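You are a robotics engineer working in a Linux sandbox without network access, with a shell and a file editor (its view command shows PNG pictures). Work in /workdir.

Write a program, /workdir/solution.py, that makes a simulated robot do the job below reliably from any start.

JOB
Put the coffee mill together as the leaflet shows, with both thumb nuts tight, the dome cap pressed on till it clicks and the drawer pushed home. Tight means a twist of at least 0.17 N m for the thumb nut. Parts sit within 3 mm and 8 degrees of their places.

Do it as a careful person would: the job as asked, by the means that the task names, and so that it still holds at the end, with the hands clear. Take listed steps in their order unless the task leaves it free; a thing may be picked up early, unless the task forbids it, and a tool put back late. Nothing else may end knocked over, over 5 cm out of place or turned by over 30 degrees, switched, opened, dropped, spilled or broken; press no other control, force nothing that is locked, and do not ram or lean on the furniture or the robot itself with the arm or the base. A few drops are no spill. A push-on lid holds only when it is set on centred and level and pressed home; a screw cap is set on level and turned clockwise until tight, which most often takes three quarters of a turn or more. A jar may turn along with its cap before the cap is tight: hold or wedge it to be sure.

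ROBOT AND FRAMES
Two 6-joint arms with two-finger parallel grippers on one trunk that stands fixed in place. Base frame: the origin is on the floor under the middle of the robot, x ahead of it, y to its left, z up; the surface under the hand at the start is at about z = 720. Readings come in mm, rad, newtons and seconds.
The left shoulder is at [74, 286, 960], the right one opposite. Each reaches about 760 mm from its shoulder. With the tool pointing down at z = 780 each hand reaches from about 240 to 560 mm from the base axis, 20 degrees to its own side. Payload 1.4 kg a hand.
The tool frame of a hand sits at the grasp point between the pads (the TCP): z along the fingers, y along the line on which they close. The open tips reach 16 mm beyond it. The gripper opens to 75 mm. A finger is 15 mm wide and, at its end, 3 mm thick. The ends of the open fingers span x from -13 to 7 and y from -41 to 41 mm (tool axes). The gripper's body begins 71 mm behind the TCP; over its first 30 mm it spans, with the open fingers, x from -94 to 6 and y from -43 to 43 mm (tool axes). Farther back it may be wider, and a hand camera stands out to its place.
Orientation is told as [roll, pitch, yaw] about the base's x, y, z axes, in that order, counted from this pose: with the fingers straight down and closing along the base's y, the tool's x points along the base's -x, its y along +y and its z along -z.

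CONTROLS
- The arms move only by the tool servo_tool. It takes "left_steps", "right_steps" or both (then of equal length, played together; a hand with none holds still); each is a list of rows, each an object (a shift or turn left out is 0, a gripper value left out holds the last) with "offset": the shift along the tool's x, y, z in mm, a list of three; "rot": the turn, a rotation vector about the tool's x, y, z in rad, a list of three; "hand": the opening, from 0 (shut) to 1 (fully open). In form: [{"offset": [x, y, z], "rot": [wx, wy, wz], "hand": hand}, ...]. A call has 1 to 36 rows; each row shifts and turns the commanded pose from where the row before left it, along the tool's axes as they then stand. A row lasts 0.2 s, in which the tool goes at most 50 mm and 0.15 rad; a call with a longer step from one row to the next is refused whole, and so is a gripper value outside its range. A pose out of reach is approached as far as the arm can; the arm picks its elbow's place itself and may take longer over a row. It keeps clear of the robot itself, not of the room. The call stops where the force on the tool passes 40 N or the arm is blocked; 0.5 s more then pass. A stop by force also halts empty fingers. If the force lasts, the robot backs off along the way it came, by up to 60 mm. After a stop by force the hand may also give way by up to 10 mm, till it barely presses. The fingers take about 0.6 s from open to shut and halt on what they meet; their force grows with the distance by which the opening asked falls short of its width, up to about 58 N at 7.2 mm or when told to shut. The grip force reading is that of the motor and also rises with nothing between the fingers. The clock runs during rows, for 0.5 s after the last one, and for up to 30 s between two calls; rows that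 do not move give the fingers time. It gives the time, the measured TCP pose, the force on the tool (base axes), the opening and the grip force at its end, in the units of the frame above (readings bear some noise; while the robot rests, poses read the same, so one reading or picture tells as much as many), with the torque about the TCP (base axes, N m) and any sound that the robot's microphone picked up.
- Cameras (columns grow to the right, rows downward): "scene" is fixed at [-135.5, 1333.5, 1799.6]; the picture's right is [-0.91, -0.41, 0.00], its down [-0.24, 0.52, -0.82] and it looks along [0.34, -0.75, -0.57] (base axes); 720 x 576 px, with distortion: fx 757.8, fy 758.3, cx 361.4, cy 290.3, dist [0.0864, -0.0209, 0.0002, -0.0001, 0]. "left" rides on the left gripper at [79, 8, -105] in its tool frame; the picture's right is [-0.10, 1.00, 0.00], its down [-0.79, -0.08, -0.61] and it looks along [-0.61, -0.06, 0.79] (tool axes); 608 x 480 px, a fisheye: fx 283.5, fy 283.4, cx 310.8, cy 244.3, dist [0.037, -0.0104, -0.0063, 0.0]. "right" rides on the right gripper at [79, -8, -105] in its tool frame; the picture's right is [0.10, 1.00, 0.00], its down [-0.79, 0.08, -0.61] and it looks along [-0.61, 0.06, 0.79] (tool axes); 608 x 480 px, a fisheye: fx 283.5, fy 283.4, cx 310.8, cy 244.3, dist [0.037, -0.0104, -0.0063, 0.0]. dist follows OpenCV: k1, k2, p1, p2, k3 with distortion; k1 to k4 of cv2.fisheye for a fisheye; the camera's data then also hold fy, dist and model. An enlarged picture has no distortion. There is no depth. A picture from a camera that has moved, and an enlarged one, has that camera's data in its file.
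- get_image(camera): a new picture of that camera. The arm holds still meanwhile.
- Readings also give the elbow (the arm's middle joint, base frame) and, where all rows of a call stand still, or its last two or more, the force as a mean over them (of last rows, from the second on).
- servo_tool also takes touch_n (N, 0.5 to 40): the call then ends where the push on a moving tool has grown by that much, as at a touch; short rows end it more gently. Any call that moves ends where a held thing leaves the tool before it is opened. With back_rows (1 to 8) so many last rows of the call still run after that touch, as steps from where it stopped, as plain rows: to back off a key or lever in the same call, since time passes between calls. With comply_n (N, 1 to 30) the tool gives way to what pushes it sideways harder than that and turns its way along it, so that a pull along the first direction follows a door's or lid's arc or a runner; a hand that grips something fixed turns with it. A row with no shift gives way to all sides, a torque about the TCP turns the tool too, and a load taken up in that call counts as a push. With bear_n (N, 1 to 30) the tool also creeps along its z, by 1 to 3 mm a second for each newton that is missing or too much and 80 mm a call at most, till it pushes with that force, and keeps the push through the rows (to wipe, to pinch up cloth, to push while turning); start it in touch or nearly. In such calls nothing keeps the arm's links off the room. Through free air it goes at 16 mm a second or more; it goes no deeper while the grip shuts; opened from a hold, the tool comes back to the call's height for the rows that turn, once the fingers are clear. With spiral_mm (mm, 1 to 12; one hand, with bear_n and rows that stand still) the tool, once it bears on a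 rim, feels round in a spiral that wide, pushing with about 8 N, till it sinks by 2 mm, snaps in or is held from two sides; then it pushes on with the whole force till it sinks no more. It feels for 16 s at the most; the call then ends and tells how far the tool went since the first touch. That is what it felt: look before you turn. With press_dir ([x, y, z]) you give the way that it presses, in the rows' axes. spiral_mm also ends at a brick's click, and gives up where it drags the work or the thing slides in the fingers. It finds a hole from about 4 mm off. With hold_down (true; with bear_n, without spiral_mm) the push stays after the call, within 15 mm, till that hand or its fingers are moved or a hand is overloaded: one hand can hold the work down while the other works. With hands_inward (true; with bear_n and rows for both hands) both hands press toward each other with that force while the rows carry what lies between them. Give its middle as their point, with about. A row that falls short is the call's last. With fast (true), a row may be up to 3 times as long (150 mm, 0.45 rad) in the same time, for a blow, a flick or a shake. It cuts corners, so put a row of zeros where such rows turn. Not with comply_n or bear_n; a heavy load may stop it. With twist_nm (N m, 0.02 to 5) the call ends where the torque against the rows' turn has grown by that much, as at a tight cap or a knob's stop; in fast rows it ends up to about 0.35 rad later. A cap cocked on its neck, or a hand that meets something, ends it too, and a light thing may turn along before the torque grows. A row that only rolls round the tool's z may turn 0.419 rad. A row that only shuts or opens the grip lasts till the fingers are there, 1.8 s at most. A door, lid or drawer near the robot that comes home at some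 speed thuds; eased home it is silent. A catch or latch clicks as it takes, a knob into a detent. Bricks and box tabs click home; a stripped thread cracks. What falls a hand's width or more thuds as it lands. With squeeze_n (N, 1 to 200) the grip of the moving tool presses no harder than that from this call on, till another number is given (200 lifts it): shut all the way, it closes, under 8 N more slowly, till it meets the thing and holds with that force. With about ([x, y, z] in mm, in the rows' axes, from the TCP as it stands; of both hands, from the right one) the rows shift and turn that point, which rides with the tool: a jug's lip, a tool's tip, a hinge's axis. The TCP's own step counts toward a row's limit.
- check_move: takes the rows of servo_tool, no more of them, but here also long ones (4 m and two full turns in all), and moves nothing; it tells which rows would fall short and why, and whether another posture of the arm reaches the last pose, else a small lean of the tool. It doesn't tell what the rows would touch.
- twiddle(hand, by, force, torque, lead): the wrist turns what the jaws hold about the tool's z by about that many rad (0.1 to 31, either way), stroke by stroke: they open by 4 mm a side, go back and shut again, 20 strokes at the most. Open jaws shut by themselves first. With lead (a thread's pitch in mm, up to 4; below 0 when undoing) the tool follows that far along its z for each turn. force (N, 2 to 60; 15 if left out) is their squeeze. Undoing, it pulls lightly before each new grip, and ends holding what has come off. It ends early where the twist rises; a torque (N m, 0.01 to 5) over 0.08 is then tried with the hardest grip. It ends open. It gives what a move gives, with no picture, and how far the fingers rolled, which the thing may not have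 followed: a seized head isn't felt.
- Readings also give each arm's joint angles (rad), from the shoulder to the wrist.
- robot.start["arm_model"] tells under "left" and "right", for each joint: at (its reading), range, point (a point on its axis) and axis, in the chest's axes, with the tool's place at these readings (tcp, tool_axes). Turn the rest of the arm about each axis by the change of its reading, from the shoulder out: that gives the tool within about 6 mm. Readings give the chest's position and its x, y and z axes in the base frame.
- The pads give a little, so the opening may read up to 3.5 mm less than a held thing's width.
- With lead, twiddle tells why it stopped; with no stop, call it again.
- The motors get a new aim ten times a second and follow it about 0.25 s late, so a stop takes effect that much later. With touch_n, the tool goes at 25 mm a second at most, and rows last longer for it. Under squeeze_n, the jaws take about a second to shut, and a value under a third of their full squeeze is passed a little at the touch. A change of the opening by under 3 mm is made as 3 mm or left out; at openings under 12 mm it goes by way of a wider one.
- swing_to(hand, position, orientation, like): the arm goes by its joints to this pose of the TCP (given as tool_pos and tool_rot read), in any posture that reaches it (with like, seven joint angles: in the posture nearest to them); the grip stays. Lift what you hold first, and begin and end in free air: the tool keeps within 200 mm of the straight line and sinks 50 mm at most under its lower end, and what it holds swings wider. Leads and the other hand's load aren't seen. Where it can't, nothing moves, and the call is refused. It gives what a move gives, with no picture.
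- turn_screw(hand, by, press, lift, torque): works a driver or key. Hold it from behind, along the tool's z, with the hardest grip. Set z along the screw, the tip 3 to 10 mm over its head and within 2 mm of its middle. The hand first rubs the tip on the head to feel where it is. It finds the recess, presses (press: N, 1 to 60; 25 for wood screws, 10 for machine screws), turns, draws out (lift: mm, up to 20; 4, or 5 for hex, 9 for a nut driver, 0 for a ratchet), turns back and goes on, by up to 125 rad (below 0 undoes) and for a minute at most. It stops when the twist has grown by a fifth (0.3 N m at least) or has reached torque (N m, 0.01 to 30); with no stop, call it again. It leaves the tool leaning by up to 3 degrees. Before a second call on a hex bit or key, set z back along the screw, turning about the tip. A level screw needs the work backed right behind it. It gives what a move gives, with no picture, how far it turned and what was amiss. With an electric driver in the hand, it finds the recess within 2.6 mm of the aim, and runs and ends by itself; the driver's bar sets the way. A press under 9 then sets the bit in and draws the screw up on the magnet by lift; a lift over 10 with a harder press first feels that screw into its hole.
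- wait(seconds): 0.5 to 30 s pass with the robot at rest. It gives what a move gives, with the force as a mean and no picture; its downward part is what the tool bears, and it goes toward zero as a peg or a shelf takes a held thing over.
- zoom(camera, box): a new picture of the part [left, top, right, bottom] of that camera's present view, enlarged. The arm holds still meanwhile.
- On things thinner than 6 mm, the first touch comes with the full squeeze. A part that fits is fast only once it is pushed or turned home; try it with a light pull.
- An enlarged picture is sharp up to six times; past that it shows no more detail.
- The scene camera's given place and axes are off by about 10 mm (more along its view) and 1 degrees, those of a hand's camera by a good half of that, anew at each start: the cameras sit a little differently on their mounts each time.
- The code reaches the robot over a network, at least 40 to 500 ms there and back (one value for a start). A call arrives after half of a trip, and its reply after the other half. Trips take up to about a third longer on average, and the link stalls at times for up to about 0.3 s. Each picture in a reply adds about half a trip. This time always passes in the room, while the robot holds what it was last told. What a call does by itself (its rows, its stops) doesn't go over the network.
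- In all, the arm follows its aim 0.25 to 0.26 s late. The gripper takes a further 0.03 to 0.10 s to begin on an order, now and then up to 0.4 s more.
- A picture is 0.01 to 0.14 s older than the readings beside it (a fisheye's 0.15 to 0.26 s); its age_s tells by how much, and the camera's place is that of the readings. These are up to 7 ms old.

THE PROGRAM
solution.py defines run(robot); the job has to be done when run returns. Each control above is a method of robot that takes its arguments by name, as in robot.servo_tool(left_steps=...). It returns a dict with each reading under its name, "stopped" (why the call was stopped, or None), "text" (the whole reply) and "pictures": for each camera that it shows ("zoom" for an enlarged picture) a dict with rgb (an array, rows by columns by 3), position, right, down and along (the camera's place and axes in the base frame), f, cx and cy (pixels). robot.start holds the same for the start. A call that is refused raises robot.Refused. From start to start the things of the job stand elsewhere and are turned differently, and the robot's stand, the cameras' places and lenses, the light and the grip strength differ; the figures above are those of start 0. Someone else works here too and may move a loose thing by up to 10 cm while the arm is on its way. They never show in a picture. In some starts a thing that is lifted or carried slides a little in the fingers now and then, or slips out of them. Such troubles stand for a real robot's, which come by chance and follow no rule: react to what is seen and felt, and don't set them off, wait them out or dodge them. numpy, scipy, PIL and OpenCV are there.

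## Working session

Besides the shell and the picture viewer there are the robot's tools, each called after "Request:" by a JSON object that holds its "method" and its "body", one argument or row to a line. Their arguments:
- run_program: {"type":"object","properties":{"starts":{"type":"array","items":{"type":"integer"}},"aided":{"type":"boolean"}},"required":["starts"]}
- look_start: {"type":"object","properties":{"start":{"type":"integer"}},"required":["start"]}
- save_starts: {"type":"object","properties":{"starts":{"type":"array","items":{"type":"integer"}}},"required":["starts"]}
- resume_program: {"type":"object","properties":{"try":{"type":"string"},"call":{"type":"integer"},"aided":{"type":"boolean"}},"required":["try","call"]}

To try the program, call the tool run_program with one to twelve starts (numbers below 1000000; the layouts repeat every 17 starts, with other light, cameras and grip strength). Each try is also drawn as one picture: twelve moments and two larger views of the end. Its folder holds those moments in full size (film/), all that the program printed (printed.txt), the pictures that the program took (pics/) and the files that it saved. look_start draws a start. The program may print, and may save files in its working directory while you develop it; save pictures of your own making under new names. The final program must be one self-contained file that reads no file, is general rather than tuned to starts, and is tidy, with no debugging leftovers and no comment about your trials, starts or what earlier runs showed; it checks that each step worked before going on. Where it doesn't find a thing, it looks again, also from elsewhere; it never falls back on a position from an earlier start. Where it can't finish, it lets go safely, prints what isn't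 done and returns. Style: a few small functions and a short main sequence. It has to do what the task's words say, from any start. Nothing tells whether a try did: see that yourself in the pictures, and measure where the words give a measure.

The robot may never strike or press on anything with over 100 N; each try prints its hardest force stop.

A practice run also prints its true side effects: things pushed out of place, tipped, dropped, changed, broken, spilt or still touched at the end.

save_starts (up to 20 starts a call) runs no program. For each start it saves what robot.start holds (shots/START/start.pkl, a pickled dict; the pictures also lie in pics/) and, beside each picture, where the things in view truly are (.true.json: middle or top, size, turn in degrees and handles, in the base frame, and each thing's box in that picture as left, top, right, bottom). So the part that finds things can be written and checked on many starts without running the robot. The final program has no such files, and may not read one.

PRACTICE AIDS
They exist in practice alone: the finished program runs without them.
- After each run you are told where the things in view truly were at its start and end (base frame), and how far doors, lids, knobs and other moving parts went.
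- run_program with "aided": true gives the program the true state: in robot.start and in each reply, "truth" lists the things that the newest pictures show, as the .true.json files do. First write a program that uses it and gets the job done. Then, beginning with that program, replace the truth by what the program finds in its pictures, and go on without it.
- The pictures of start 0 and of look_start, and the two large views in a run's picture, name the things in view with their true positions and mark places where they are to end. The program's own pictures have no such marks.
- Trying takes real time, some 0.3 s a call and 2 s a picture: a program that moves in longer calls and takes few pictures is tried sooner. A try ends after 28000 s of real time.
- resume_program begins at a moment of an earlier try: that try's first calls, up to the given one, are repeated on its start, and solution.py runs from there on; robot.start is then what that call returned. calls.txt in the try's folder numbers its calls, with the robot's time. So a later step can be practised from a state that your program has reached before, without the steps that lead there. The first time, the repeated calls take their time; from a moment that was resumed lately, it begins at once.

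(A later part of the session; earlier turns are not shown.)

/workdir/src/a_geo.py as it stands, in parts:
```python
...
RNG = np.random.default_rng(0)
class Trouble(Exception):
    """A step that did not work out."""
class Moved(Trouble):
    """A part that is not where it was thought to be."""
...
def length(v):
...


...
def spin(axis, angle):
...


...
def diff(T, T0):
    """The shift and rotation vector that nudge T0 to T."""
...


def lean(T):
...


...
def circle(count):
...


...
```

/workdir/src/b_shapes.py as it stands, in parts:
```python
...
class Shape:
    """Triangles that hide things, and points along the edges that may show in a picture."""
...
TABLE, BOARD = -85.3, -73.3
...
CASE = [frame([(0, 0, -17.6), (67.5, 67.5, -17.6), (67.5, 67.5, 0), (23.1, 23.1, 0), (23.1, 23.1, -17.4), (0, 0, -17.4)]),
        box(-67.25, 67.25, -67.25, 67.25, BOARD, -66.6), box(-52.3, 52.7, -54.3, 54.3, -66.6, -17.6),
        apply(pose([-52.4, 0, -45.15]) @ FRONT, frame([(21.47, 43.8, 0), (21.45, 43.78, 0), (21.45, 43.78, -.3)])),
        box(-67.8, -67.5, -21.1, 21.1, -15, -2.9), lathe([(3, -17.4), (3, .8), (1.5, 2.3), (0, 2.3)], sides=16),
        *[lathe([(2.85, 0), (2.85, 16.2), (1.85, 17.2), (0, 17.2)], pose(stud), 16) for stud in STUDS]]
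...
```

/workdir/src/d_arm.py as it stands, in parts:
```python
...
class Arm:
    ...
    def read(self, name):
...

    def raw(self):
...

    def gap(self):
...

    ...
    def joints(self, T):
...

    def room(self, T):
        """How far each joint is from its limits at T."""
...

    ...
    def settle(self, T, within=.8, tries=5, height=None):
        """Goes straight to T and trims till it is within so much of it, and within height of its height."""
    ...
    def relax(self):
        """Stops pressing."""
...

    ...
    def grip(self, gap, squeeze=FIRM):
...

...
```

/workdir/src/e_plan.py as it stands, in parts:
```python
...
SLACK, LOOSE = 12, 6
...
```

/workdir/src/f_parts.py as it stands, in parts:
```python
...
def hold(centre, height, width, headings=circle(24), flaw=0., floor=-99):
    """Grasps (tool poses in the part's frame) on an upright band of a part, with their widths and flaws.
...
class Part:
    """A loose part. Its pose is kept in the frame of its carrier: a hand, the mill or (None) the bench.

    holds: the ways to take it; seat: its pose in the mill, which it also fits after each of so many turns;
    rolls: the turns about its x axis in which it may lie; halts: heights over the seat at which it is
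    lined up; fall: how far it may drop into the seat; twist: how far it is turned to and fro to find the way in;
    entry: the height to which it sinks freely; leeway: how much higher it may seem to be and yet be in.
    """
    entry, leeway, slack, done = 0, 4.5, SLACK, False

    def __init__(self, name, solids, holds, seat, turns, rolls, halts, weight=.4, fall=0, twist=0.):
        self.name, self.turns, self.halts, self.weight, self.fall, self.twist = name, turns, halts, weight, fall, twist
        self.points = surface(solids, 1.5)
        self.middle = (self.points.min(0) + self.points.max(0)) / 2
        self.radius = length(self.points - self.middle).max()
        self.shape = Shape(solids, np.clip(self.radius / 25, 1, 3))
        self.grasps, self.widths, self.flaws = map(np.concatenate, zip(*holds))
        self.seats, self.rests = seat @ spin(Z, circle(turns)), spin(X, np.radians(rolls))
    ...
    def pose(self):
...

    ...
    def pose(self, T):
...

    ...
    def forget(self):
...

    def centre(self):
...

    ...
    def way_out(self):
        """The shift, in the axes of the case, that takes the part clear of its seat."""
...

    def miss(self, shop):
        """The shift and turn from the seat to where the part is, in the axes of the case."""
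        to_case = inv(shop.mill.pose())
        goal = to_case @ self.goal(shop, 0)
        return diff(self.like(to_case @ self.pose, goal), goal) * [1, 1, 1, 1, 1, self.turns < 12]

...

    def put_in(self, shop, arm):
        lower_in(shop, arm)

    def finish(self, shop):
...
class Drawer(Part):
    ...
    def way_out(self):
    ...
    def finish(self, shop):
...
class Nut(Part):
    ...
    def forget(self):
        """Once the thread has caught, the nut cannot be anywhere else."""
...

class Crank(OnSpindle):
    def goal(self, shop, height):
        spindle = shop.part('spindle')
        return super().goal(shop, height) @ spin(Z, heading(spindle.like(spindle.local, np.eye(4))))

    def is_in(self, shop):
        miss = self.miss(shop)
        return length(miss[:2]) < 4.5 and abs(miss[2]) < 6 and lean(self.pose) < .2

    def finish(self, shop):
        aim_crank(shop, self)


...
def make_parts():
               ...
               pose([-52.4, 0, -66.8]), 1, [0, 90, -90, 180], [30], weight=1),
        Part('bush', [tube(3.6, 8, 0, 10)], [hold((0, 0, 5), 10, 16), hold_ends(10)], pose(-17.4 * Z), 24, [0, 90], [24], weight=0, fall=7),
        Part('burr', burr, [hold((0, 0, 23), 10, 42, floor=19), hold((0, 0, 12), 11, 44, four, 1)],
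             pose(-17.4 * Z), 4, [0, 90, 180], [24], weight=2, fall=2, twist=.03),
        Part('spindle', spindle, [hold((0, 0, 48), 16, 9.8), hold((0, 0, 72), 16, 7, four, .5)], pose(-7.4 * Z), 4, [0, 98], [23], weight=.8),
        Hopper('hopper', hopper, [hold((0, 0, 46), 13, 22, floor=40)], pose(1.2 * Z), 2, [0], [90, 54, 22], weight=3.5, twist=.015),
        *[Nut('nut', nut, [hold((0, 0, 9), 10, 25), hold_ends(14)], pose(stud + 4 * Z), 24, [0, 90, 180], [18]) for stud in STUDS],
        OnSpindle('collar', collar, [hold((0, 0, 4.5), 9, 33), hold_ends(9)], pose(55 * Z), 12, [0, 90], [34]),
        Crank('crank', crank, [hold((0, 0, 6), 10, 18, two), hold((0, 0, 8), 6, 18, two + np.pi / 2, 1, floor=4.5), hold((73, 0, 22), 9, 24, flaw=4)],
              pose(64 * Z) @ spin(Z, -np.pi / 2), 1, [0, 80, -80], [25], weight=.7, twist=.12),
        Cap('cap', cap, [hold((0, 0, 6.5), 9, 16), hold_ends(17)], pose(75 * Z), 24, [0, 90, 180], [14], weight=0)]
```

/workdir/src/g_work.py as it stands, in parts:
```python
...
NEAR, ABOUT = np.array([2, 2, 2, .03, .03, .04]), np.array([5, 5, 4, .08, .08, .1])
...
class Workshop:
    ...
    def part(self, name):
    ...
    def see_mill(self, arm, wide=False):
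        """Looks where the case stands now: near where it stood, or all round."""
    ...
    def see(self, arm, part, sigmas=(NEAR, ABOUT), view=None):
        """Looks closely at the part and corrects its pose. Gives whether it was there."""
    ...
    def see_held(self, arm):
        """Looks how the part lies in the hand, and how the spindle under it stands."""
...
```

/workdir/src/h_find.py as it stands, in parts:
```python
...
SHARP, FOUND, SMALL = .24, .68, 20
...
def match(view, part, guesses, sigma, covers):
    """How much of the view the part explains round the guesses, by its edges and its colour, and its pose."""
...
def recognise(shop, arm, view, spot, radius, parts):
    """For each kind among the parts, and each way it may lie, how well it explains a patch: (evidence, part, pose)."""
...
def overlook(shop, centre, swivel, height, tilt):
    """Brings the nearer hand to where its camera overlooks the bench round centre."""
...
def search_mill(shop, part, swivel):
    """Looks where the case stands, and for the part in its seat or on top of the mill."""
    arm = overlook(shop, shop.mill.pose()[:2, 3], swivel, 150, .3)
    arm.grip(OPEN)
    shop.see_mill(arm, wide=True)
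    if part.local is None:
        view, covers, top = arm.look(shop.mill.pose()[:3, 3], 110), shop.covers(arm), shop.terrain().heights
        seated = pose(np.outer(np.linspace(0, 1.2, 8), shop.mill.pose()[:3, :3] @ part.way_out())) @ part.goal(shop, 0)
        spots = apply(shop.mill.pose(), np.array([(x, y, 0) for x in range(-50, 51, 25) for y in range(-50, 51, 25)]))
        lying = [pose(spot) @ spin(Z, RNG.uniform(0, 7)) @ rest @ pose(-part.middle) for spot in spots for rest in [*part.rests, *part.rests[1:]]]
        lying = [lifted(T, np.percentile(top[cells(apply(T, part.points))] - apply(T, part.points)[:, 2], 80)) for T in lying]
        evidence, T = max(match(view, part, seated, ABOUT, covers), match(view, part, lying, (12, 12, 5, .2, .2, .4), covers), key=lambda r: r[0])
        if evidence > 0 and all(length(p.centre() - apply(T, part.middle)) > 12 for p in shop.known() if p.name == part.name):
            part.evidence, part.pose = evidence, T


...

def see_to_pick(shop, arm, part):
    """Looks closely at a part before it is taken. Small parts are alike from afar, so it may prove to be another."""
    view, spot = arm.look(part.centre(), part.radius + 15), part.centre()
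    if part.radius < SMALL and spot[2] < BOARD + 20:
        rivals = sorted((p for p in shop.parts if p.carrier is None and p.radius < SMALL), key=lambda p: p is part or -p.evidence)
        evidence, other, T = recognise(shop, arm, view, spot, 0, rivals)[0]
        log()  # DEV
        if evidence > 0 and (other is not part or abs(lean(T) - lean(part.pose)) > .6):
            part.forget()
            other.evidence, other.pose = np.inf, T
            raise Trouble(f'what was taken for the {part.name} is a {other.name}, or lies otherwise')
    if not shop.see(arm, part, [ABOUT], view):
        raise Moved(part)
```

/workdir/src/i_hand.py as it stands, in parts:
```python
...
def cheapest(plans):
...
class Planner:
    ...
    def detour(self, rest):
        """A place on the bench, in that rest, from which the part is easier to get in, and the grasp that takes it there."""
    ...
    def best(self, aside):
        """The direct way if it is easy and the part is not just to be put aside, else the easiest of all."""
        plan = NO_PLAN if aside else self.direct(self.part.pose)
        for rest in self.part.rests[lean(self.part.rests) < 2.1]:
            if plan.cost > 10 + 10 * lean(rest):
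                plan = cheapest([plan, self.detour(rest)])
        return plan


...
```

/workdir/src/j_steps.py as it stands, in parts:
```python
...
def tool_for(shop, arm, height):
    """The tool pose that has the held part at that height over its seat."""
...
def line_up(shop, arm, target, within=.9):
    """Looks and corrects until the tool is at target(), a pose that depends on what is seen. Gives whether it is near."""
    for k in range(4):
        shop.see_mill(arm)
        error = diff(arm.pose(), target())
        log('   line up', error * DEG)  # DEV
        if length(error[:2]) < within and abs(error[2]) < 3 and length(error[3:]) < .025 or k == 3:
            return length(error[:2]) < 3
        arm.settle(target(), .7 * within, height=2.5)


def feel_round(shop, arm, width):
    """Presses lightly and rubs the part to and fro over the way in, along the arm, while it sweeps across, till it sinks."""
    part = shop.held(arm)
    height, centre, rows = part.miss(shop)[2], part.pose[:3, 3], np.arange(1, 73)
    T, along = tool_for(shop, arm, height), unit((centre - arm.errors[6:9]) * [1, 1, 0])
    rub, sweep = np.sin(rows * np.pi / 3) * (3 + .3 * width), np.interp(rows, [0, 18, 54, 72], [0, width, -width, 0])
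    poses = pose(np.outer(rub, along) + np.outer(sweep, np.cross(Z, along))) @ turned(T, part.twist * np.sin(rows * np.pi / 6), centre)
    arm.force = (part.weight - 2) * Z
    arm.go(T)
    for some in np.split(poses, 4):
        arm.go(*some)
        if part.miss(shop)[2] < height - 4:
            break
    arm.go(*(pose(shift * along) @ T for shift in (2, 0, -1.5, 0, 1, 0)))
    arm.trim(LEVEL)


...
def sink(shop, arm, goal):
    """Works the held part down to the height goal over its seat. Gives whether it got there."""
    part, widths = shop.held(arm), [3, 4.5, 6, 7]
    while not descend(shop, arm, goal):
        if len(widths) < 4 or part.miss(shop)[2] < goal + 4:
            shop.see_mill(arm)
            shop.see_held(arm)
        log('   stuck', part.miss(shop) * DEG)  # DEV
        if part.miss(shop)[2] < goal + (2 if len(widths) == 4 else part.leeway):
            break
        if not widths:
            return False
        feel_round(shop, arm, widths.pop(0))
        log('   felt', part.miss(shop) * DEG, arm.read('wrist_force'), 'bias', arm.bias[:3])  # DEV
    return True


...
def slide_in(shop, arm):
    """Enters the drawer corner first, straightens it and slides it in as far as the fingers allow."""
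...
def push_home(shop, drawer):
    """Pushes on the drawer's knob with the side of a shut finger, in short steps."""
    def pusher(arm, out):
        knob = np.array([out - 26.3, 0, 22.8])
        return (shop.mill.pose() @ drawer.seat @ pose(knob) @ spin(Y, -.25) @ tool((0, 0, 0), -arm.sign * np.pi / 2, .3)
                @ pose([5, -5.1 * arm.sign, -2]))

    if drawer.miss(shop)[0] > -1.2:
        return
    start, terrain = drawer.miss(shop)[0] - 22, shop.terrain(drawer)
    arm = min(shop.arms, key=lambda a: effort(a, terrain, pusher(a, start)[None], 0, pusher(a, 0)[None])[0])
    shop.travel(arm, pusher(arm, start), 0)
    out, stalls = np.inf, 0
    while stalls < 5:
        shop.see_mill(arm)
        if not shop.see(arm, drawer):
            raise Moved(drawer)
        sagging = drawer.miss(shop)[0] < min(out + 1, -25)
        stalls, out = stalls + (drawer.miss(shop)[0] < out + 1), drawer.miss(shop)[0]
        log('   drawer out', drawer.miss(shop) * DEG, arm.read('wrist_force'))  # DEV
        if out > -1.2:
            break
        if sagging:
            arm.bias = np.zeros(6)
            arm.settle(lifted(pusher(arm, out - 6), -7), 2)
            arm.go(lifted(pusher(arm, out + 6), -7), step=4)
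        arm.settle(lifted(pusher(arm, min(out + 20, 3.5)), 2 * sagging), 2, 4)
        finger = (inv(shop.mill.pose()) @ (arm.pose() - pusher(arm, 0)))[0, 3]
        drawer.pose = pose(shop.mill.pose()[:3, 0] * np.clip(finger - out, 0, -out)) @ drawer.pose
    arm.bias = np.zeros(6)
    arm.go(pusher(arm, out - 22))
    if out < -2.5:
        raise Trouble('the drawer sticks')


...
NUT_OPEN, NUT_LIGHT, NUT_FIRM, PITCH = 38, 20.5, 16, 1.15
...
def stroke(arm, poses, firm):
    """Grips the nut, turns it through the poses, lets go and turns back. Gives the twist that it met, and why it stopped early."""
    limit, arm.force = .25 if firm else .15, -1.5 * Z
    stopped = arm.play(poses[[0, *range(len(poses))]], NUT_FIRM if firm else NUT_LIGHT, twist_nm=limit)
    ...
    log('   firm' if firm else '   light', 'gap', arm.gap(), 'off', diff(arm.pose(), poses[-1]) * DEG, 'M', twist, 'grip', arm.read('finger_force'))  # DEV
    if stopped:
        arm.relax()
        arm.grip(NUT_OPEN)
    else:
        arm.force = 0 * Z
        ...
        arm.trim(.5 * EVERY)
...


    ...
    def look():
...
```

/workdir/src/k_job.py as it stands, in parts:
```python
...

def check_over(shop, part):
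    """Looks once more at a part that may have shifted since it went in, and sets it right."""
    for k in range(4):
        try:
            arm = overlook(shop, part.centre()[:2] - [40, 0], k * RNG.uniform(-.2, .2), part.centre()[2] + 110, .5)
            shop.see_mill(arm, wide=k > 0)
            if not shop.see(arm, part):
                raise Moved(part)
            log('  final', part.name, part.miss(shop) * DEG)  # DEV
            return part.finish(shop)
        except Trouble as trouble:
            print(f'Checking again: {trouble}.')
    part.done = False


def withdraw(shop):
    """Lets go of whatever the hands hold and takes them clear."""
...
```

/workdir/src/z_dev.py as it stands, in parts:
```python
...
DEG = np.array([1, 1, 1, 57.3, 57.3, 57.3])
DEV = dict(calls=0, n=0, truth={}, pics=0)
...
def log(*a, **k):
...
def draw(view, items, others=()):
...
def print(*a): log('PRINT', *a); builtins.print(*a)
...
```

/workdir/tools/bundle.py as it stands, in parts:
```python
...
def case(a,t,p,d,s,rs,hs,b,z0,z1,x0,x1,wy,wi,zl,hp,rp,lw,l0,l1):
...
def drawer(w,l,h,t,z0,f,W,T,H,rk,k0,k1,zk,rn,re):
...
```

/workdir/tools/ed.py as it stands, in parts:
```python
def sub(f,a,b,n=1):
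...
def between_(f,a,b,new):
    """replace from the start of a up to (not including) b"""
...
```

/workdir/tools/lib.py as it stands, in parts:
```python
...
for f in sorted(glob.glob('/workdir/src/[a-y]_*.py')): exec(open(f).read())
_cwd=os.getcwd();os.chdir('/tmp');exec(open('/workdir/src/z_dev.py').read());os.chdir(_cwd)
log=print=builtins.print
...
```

View /workdir/v/a.jpg

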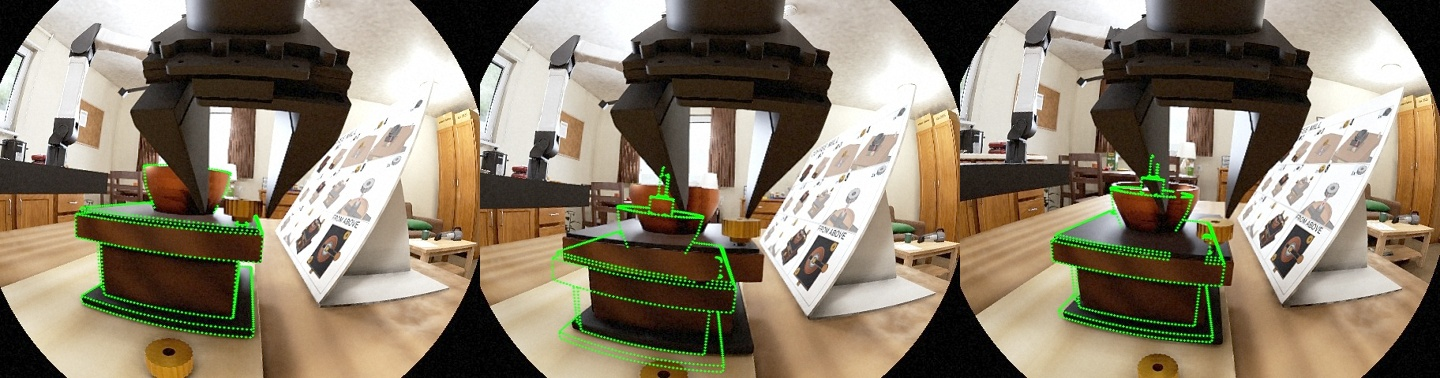

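```bash
cd /workdir; export OMP_NUM_THREADS=1; python3 - <<'E'
exec(open('tools/ed.py').read())
# --- crank: upside-down rest, brinks, knob grasp as last resort
sub('f_parts',"    entry, leeway, slack, done = 0, 4.5, SLACK, False\n","    entry, leeway, slack, done, brinks = 0, 4.5, SLACK, False, ()\n")
sub('f_parts',"""class Crank(OnSpindle):
    def goal""","""class Crank(OnSpindle):
    \"\"\"It may also lie upside down, on its knob. It is then let go at a brink, from which it falls on its side.\"\"\"
    brinks = spin(Y, -.17) @ spin(X, np.radians([128, -128]))

    def __init__(self, *arguments, **options):
        super().__init__(*arguments, **options)
        self.rests = np.r_[self.rests, [spin(Y, -.257) @ spin(X, np.pi)]]

    def seated(self, shop):
        return np.r_[super().seated(shop), self.goal(shop, 0) @ spin(Z, circle(32))]

    def goal""")
sub('f_parts',"""    def miss(self, shop):
""","""    def seated(self, shop):
        \"\"\"The poses that the part may have in its seat or part of the way in.\"\"\"
        return pose(np.outer(np.linspace(0, 1.2, 8), shop.mill.pose()[:3, :3] @ self.way_out())) @ self.goal(shop, 0)

    def miss(self, shop):
""")
sub('f_parts',"hold((73, 0, 22), 9, 24, flaw=4)","hold((73, 0, 22), 9, 24, flaw=10)")
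sub('h_find',"""        seated = pose(np.outer(np.linspace(0, 1.2, 8), shop.mill.pose()[:3, :3] @ part.way_out())) @ part.goal(shop, 0)
""","")
sub('h_find',"match(view, part, seated, ABOUT, covers)","match(view, part, part.seated(shop), ABOUT, covers)")
sub('i_hand',"""                plan = cheapest([plan, self.detour(rest)])
        return plan
""","""                plan = cheapest([plan, self.detour(rest)])
        return plan if np.isfinite(plan.cost) else cheapest(map(self.detour, self.part.brinks))
""")
between_('h_find','def see_to_pick','        raise Moved(part)\n','''def see_to_pick(shop, arm, part):
    """Looks closely at a part before it is taken. It may lie otherwise than it seemed from afar, and a small one may be another."""
    view, spot = arm.look(part.centre(), part.radius + 15), part.centre()
    small, on_bench = part.radius < SMALL, spot[2] < BOARD + part.radius + 8
    if on_bench and (small or not shop.see(arm, part, [ABOUT], view)):
        rivals = [p for p in shop.parts if p.carrier is None and p.radius < SMALL] if small else [part]
        evidence, other, T = recognise(shop, arm, view, spot, 0, sorted(rivals, key=lambda p: p is part or -p.evidence))[0]
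        log()  # DEV
        if evidence > 0 and (other is not part or not small or abs(lean(T) - lean(part.pose)) > .6):
            part.forget()
            other.evidence, other.pose = np.inf, T
            raise Trouble(f'what was taken for the {part.name} is the {other.name}, lying otherwise')
    if not shop.see(arm, part, [ABOUT], view):
''')
# --- drawer on its rails
sub('f_parts',"""    def put_in(self, shop, arm):
        slide_in(shop, arm)
""","""    def note_out(self, shop, out):
        \"\"\"Notes how far the drawer stands out of the case. Near home it can only lie square to it.\"\"\"
        self.local = pose(out * X) @ self.seat if out > -15 else pose((out - self.miss(shop)[0]) * X) @ self.local

    def put_in(self, shop, arm):
        slide_in(shop, arm)
""")
sub('j_steps',"""    if drawer.miss(shop)[0] > -1.2:
        return
""","""    drawer.note_out(shop, drawer.miss(shop)[0])
    if drawer.miss(shop)[0] > -1.2:
        return
""")
sub('j_steps',"""        if out > -1.2:
            break
""","""        drawer.note_out(shop, out)
        if out > -1.2:
            break
""")
sub('j_steps',"        drawer.pose = pose(shop.mill.pose()[:3, 0] * np.clip(finger - out, 0, -out)) @ drawer.pose\n","        drawer.note_out(shop, np.clip(finger, out, 0))\n")
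between_('k_job','def check_over','    part.done = False\n','''def check_over(shop, part):
    """Looks once more at a part that may have shifted since it went in, and sets it right."""
    part.done = False
    for k in range(4):
        try:
            arm = overlook(shop, part.centre()[:2] - [40, 0], k * RNG.uniform(-.2, .2), part.centre()[2] + 110, .5)
            shop.see_mill(arm, wide=k > 0)
            if not shop.see(arm, part):
                raise Moved(part)
            log('  final', part.name, part.miss(shop) * DEG)  # DEV
            part.finish(shop)
            part.done = True
            return
        except Trouble as trouble:
            print(f'Checking again: {trouble}.')
@@''')
# --- insertion: reach, height
sub('j_steps',"            return length(error[:2]) < 3\n","            return length(error[:2]) < 3 and error[2] > -8\n")
sub('j_steps',"""        shop.see_held(arm)
        arm.settle(tool_for(shop, arm, part.halts[0]), 1, height=2.5)
""","""        shop.see_held(arm)
        if arm.room(tool_for(shop, arm, part.halts[0])).min() < -.2:
            raise Trouble(f'the {part.name} cannot be brought to its seat as it is held')
        arm.settle(tool_for(shop, arm, part.halts[0]), 1, height=2.5)
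""")
sub('j_steps',"    arm.force = (part.weight - 2) * Z\n","    arm.force = (part.weight - (1 + width / 2 if part.radius < SMALL else 2)) * Z\n")
sub('j_steps',"""    if stopped:
        arm.relax()
        arm.grip(NUT_OPEN)
""","""    probe(arm, poses)  # DEV
    if stopped:
        arm.relax()
        arm.grip(NUT_OPEN)
""")
open('src/z_dev.py','a').write('''
def probe(arm, poses):
    off = diff(arm.pose(), poses[-1]); q = joints(pose(-arm.foot) @ arm.raw())
    log('     dq', np.degrees(q - joints(pose(-arm.foot) @ arm.aim)), 'q', np.degrees(q), 'rd', np.degrees(arm.read('joint angles')), 'bias', arm.bias * DEG, 'F', arm.read('wrist_force'))
    if length(off[:3]) > 12 and DEV.setdefault('probes', 0) < 6:
        DEV['probes'] += 1; view = arm.look(); log('     PROBE off', diff(arm.pose(), poses[-1]) * DEG, 'gap', arm.gap(), 'F', arm.read('wrist_force'), 'M', np.round(arm.read('wrist_torque'), 2).tolist())
        DEV['n'] += 1; cv2.imwrite(f"d{DEV['n']:03d}_probe.jpg", draw(view, [(Shape(CASE, 3), np.eye(4))])[..., ::-1])
''')
E
grep -n -A3 "@@" src/k_job.py; tail -8 src/h_find.py | cut -c1-90; sed -n 1,200p tools/ed.py | head -20
```

```text
126:@@    part.done = False
127-
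128-
129-def withdraw(shop):
        evidence, other, T = recognise(shop, arm, view, spot, 0, sorted(rivals, key=lambda
        log()  # DEV
        if evidence > 0 and (other is not part or not small or abs(lean(T) - lean(part.pos
            part.forget()
            other.evidence, other.pose = np.inf, T
            raise Trouble(f'what was taken for the {part.name} is the {other.name}, lying 
    if not shop.see(arm, part, [ABOUT], view):
        raise Moved(part)
def sub(f,a,b,n=1):
    f=f if '/' in f else '/workdir/src/'+f+'.py'
    s=open(f).read(); assert a in s,(f,a); open(f,'w').write(s.replace(a,b,n))
def between_(f,a,b,new):
    """replace from the start of a up to (not including) b"""
    f=f if '/' in f else '/workdir/src/'+f+'.py'
    s=open(f).read(); i=s.index(a); j=len(s) if b is None else s.index(b,i+1); open(f,'w').write(s[:i]+new+s[j:])
```

```bash
cd /workdir && ls src tools && wc -l src/*.py && cat tools/mk.sh && cat src/k_job.py
```

```text
src:
a_geo.py
b_shapes.py
base.py
c_vision.py
d_arm.py
e_plan.py
f_parts.py
g_work.py
h_find.py
i_hand.py
j_steps.py
k_job.py
v0.py
z_dev.py

tools:
bundle.py
dims.json
dims.py
dims2.json
ed.py
feels.py
fing.json
fing.py
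gam.py
kin.pkl
kin.py
kin2.py
lay.py
lib.py
mk.sh
mont.py
nuts.py
nuts2.py
plan_test.py
plans.py
sheet.py
spots.py
   133 src/a_geo.py
    96 src/b_shapes.py
    55 src/base.py
   151 src/c_vision.py
   217 src/d_arm.py
   116 src/e_plan.py
   250 src/f_parts.py
   118 src/g_work.py
   160 src/h_find.py
   213 src/i_hand.py
   300 src/j_steps.py
   150 src/k_job.py
   140 src/v0.py
    88 src/z_dev.py
  2187 total
#!/bin/bash
# dev build: all modules + dev hooks + given extra files
cd /workdir; cat src/[a-y]_*.py src/z_dev.py "$@" > solution.py; python -c "import ast;ast.parse(open('solution.py').read())"


# ---------------------------------------------------------------- the job

SIGHTS = [((-200, 200, 190), -.3, .2), ((-150, 130, 120), -1., 0.), ((-170, 20, 100), .3, .1),
          ((-60, 200, 130), -1.2, .3), ((-30, 20, 70), -.5, .7)]
TRIES = 14


def calibrate(shop, arm):
    """Learns how the camera sits on the hand and, from several views of the bench, how the arm errs."""
    camera_known = False
    for k, (place, yaw, tilt) in enumerate(3 * SIGHTS):
        place = np.multiply(place, [1, arm.sign, 1]) + (k >= len(SIGHTS)) * RNG.uniform([-40, -40, 0], 40)
        shop.travel(arm, drawn_in(arm, tool(place, yaw * arm.sign, tilt)))
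        camera_known = camera_known or arm.calibrate_camera()
        if camera_known and arm.find_bench() and len(arm.sightings) == len(SIGHTS):
            log(arm.side, k, arm.lens[:3, 3], arm.errors[:6] * 57, arm.errors[6:9], arm.errors[9:] * 57)  # DEV
            return
    raise Lost('the case is nowhere to be seen')


def prepare(shop):
    for arm in shop.arms:
        calibrate(shop, arm)
    checkpoint(shop, 'cal')  # DEV
    for k, centre in enumerate(LOOKOUTS):
        if k < 3 or len(shop.known()) < len(shop.parts):
            scan(shop, centre, 0)
    checkpoint(shop, 'found')  # DEV


def empty_hand(shop, arm):
    """Sets down what the hand still holds, or notes that it is gone."""
    part = shop.held(arm)
    if arm.force.any() or arm.applied[:3].any():
        arm.relax()
    if part is not None and arm.gap() < 1.5:
        part.forget()
    elif part is not None:
        arm.force = part.weight * Z
        if length(part.miss(shop)[:3]) < 115:
            arm.settle(pose(shop.mill.pose()[:3, :3] @ part.way_out()) @ arm.pose(), 6)
        slid = [lifted(arm.pose() @ spin(Y, a) @ part.local, -d) for d in np.arange(0, part.radius, 10) for a in (0, -.3, .3, -.6, .6)]
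        T, score = fit(arm.look(part.centre(), 2 * part.radius), part.shape, slid, ABOUT, shop.covers(arm, part), 6, 800 * len(slid))
        log('   slid', score, diff(T, part.pose) * DEG)  # DEV
        part.pose = T if score > SEEN else lifted(part.pose, -part.radius / 2)
        plan = Planner(shop, part).lay_down(arm)
        set_down(shop, arm, plan.place if np.isfinite(plan.cost) else grounded(part, part.pose))
    elif arm.gap() > 1.5 and arm.read('finger_force') > 5:
        arm.grip(arm.gap() + SLACK)


def move(shop, part, plan):
    """Carries the part into the mill, or to the place on the bench that the plan names."""
    G = part.grasps[plan.grasp]  # DEV
    log('PLAN', part.name, plan.arm.side, 'cost', plan.cost, 'G', G[:3, 3], 'tilt', 180 - lean(G) * 57.3, 'w', part.widths[plan.grasp], 'place', None if plan.place is None else plan.place[:3, 3])  # DEV
    try:
        pick(shop, part, plan)
        if plan.place is not None:
            return set_down(shop, plan.arm, plan.place)
        part.seat = plan.seat
        checkpoint(shop, f'{part.name}_held')  # DEV
        part.put_in(shop, plan.arm)
    except Trouble:
        part.shun(plan.grasp)
        raise
    release(shop, plan.arm, 45 if isinstance(part, Drawer) else 28)
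    shop.see_mill(plan.arm)
    if not shop.see(plan.arm, part):
        raise Moved(part)
    log('  miss', part.miss(shop) * DEG)  # DEV
    checkpoint(shop, f'{part.name}_in')  # DEV


def advance(shop, part):
    """Takes the next step that the part needs. Gives whether it is done."""
    for arm in shop.arms:
        empty_hand(shop, arm)
    if shop.mill.lost:
        search_mill(shop, part, RNG.uniform(-.6, .6))
    if part.local is None:
        find(shop, part)
    if part.is_in(shop):
        part.hand_to(shop.mill)
        part.finish(shop)
        return True
    for other in [*in_the_way(shop, part), part, *neighbours(shop, part)]:
        plan = plan_for(shop, other, aside=other is not part)
        if np.isfinite(plan.cost):
            move(shop, other, plan)
            return False
        log('NO PLAN', other.name, other.pose[:3, 3], lean(other.pose) * 57.3)  # DEV
    raise Moved(part)


def mount(shop, part):
    for _ in range(TRIES):
        try:
            if advance(shop, part):
                part.done = True
                checkpoint(shop, f'{shop.parts.index(part)}{part.name}')  # DEV
                return True
        except Trouble as trouble:
            print(f'Trying again: {trouble}.')
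            if isinstance(trouble, Moved):
                trouble.part.forget()
    return False


def check_over(shop, part):
    """Looks once more at a part that may have shifted since it went in, and sets it right."""
    part.done = False
    for k in range(4):
        try:
            arm = overlook(shop, part.centre()[:2] - [40, 0], k * RNG.uniform(-.2, .2), part.centre()[2] + 110, .5)
            shop.see_mill(arm, wide=k > 0)
            if not shop.see(arm, part):
                raise Moved(part)
            log('  final', part.name, part.miss(shop) * DEG)  # DEV
            part.finish(shop)
            part.done = True
            return
        except Trouble as trouble:
            print(f'Checking again: {trouble}.')
@@    part.done = False


def withdraw(shop):
    """Lets go of whatever the hands hold and takes them clear."""
    for arm in shop.arms:
        for step in empty_hand, Workshop.park:
            try:
                step(shop, arm)
            except Trouble as trouble:
                print(f'While withdrawing: {trouble}.')


def run(robot):
    shop = Workshop(robot)
    try:
        prepare(shop)
        if all(part.done or mount(shop, part) for part in shop.parts):
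            for name in 'crank', 'drawer':
                check_over(shop, shop.part(name))
    except (Trouble, Lost) as trouble:
        print(f'Stopping: {trouble}.')
    withdraw(shop)
    missing = [part.name for part in shop.parts if not part.done]
    print(f'Not done: {", ".join(missing)}.' if missing else 'The coffee mill is put together.')
```

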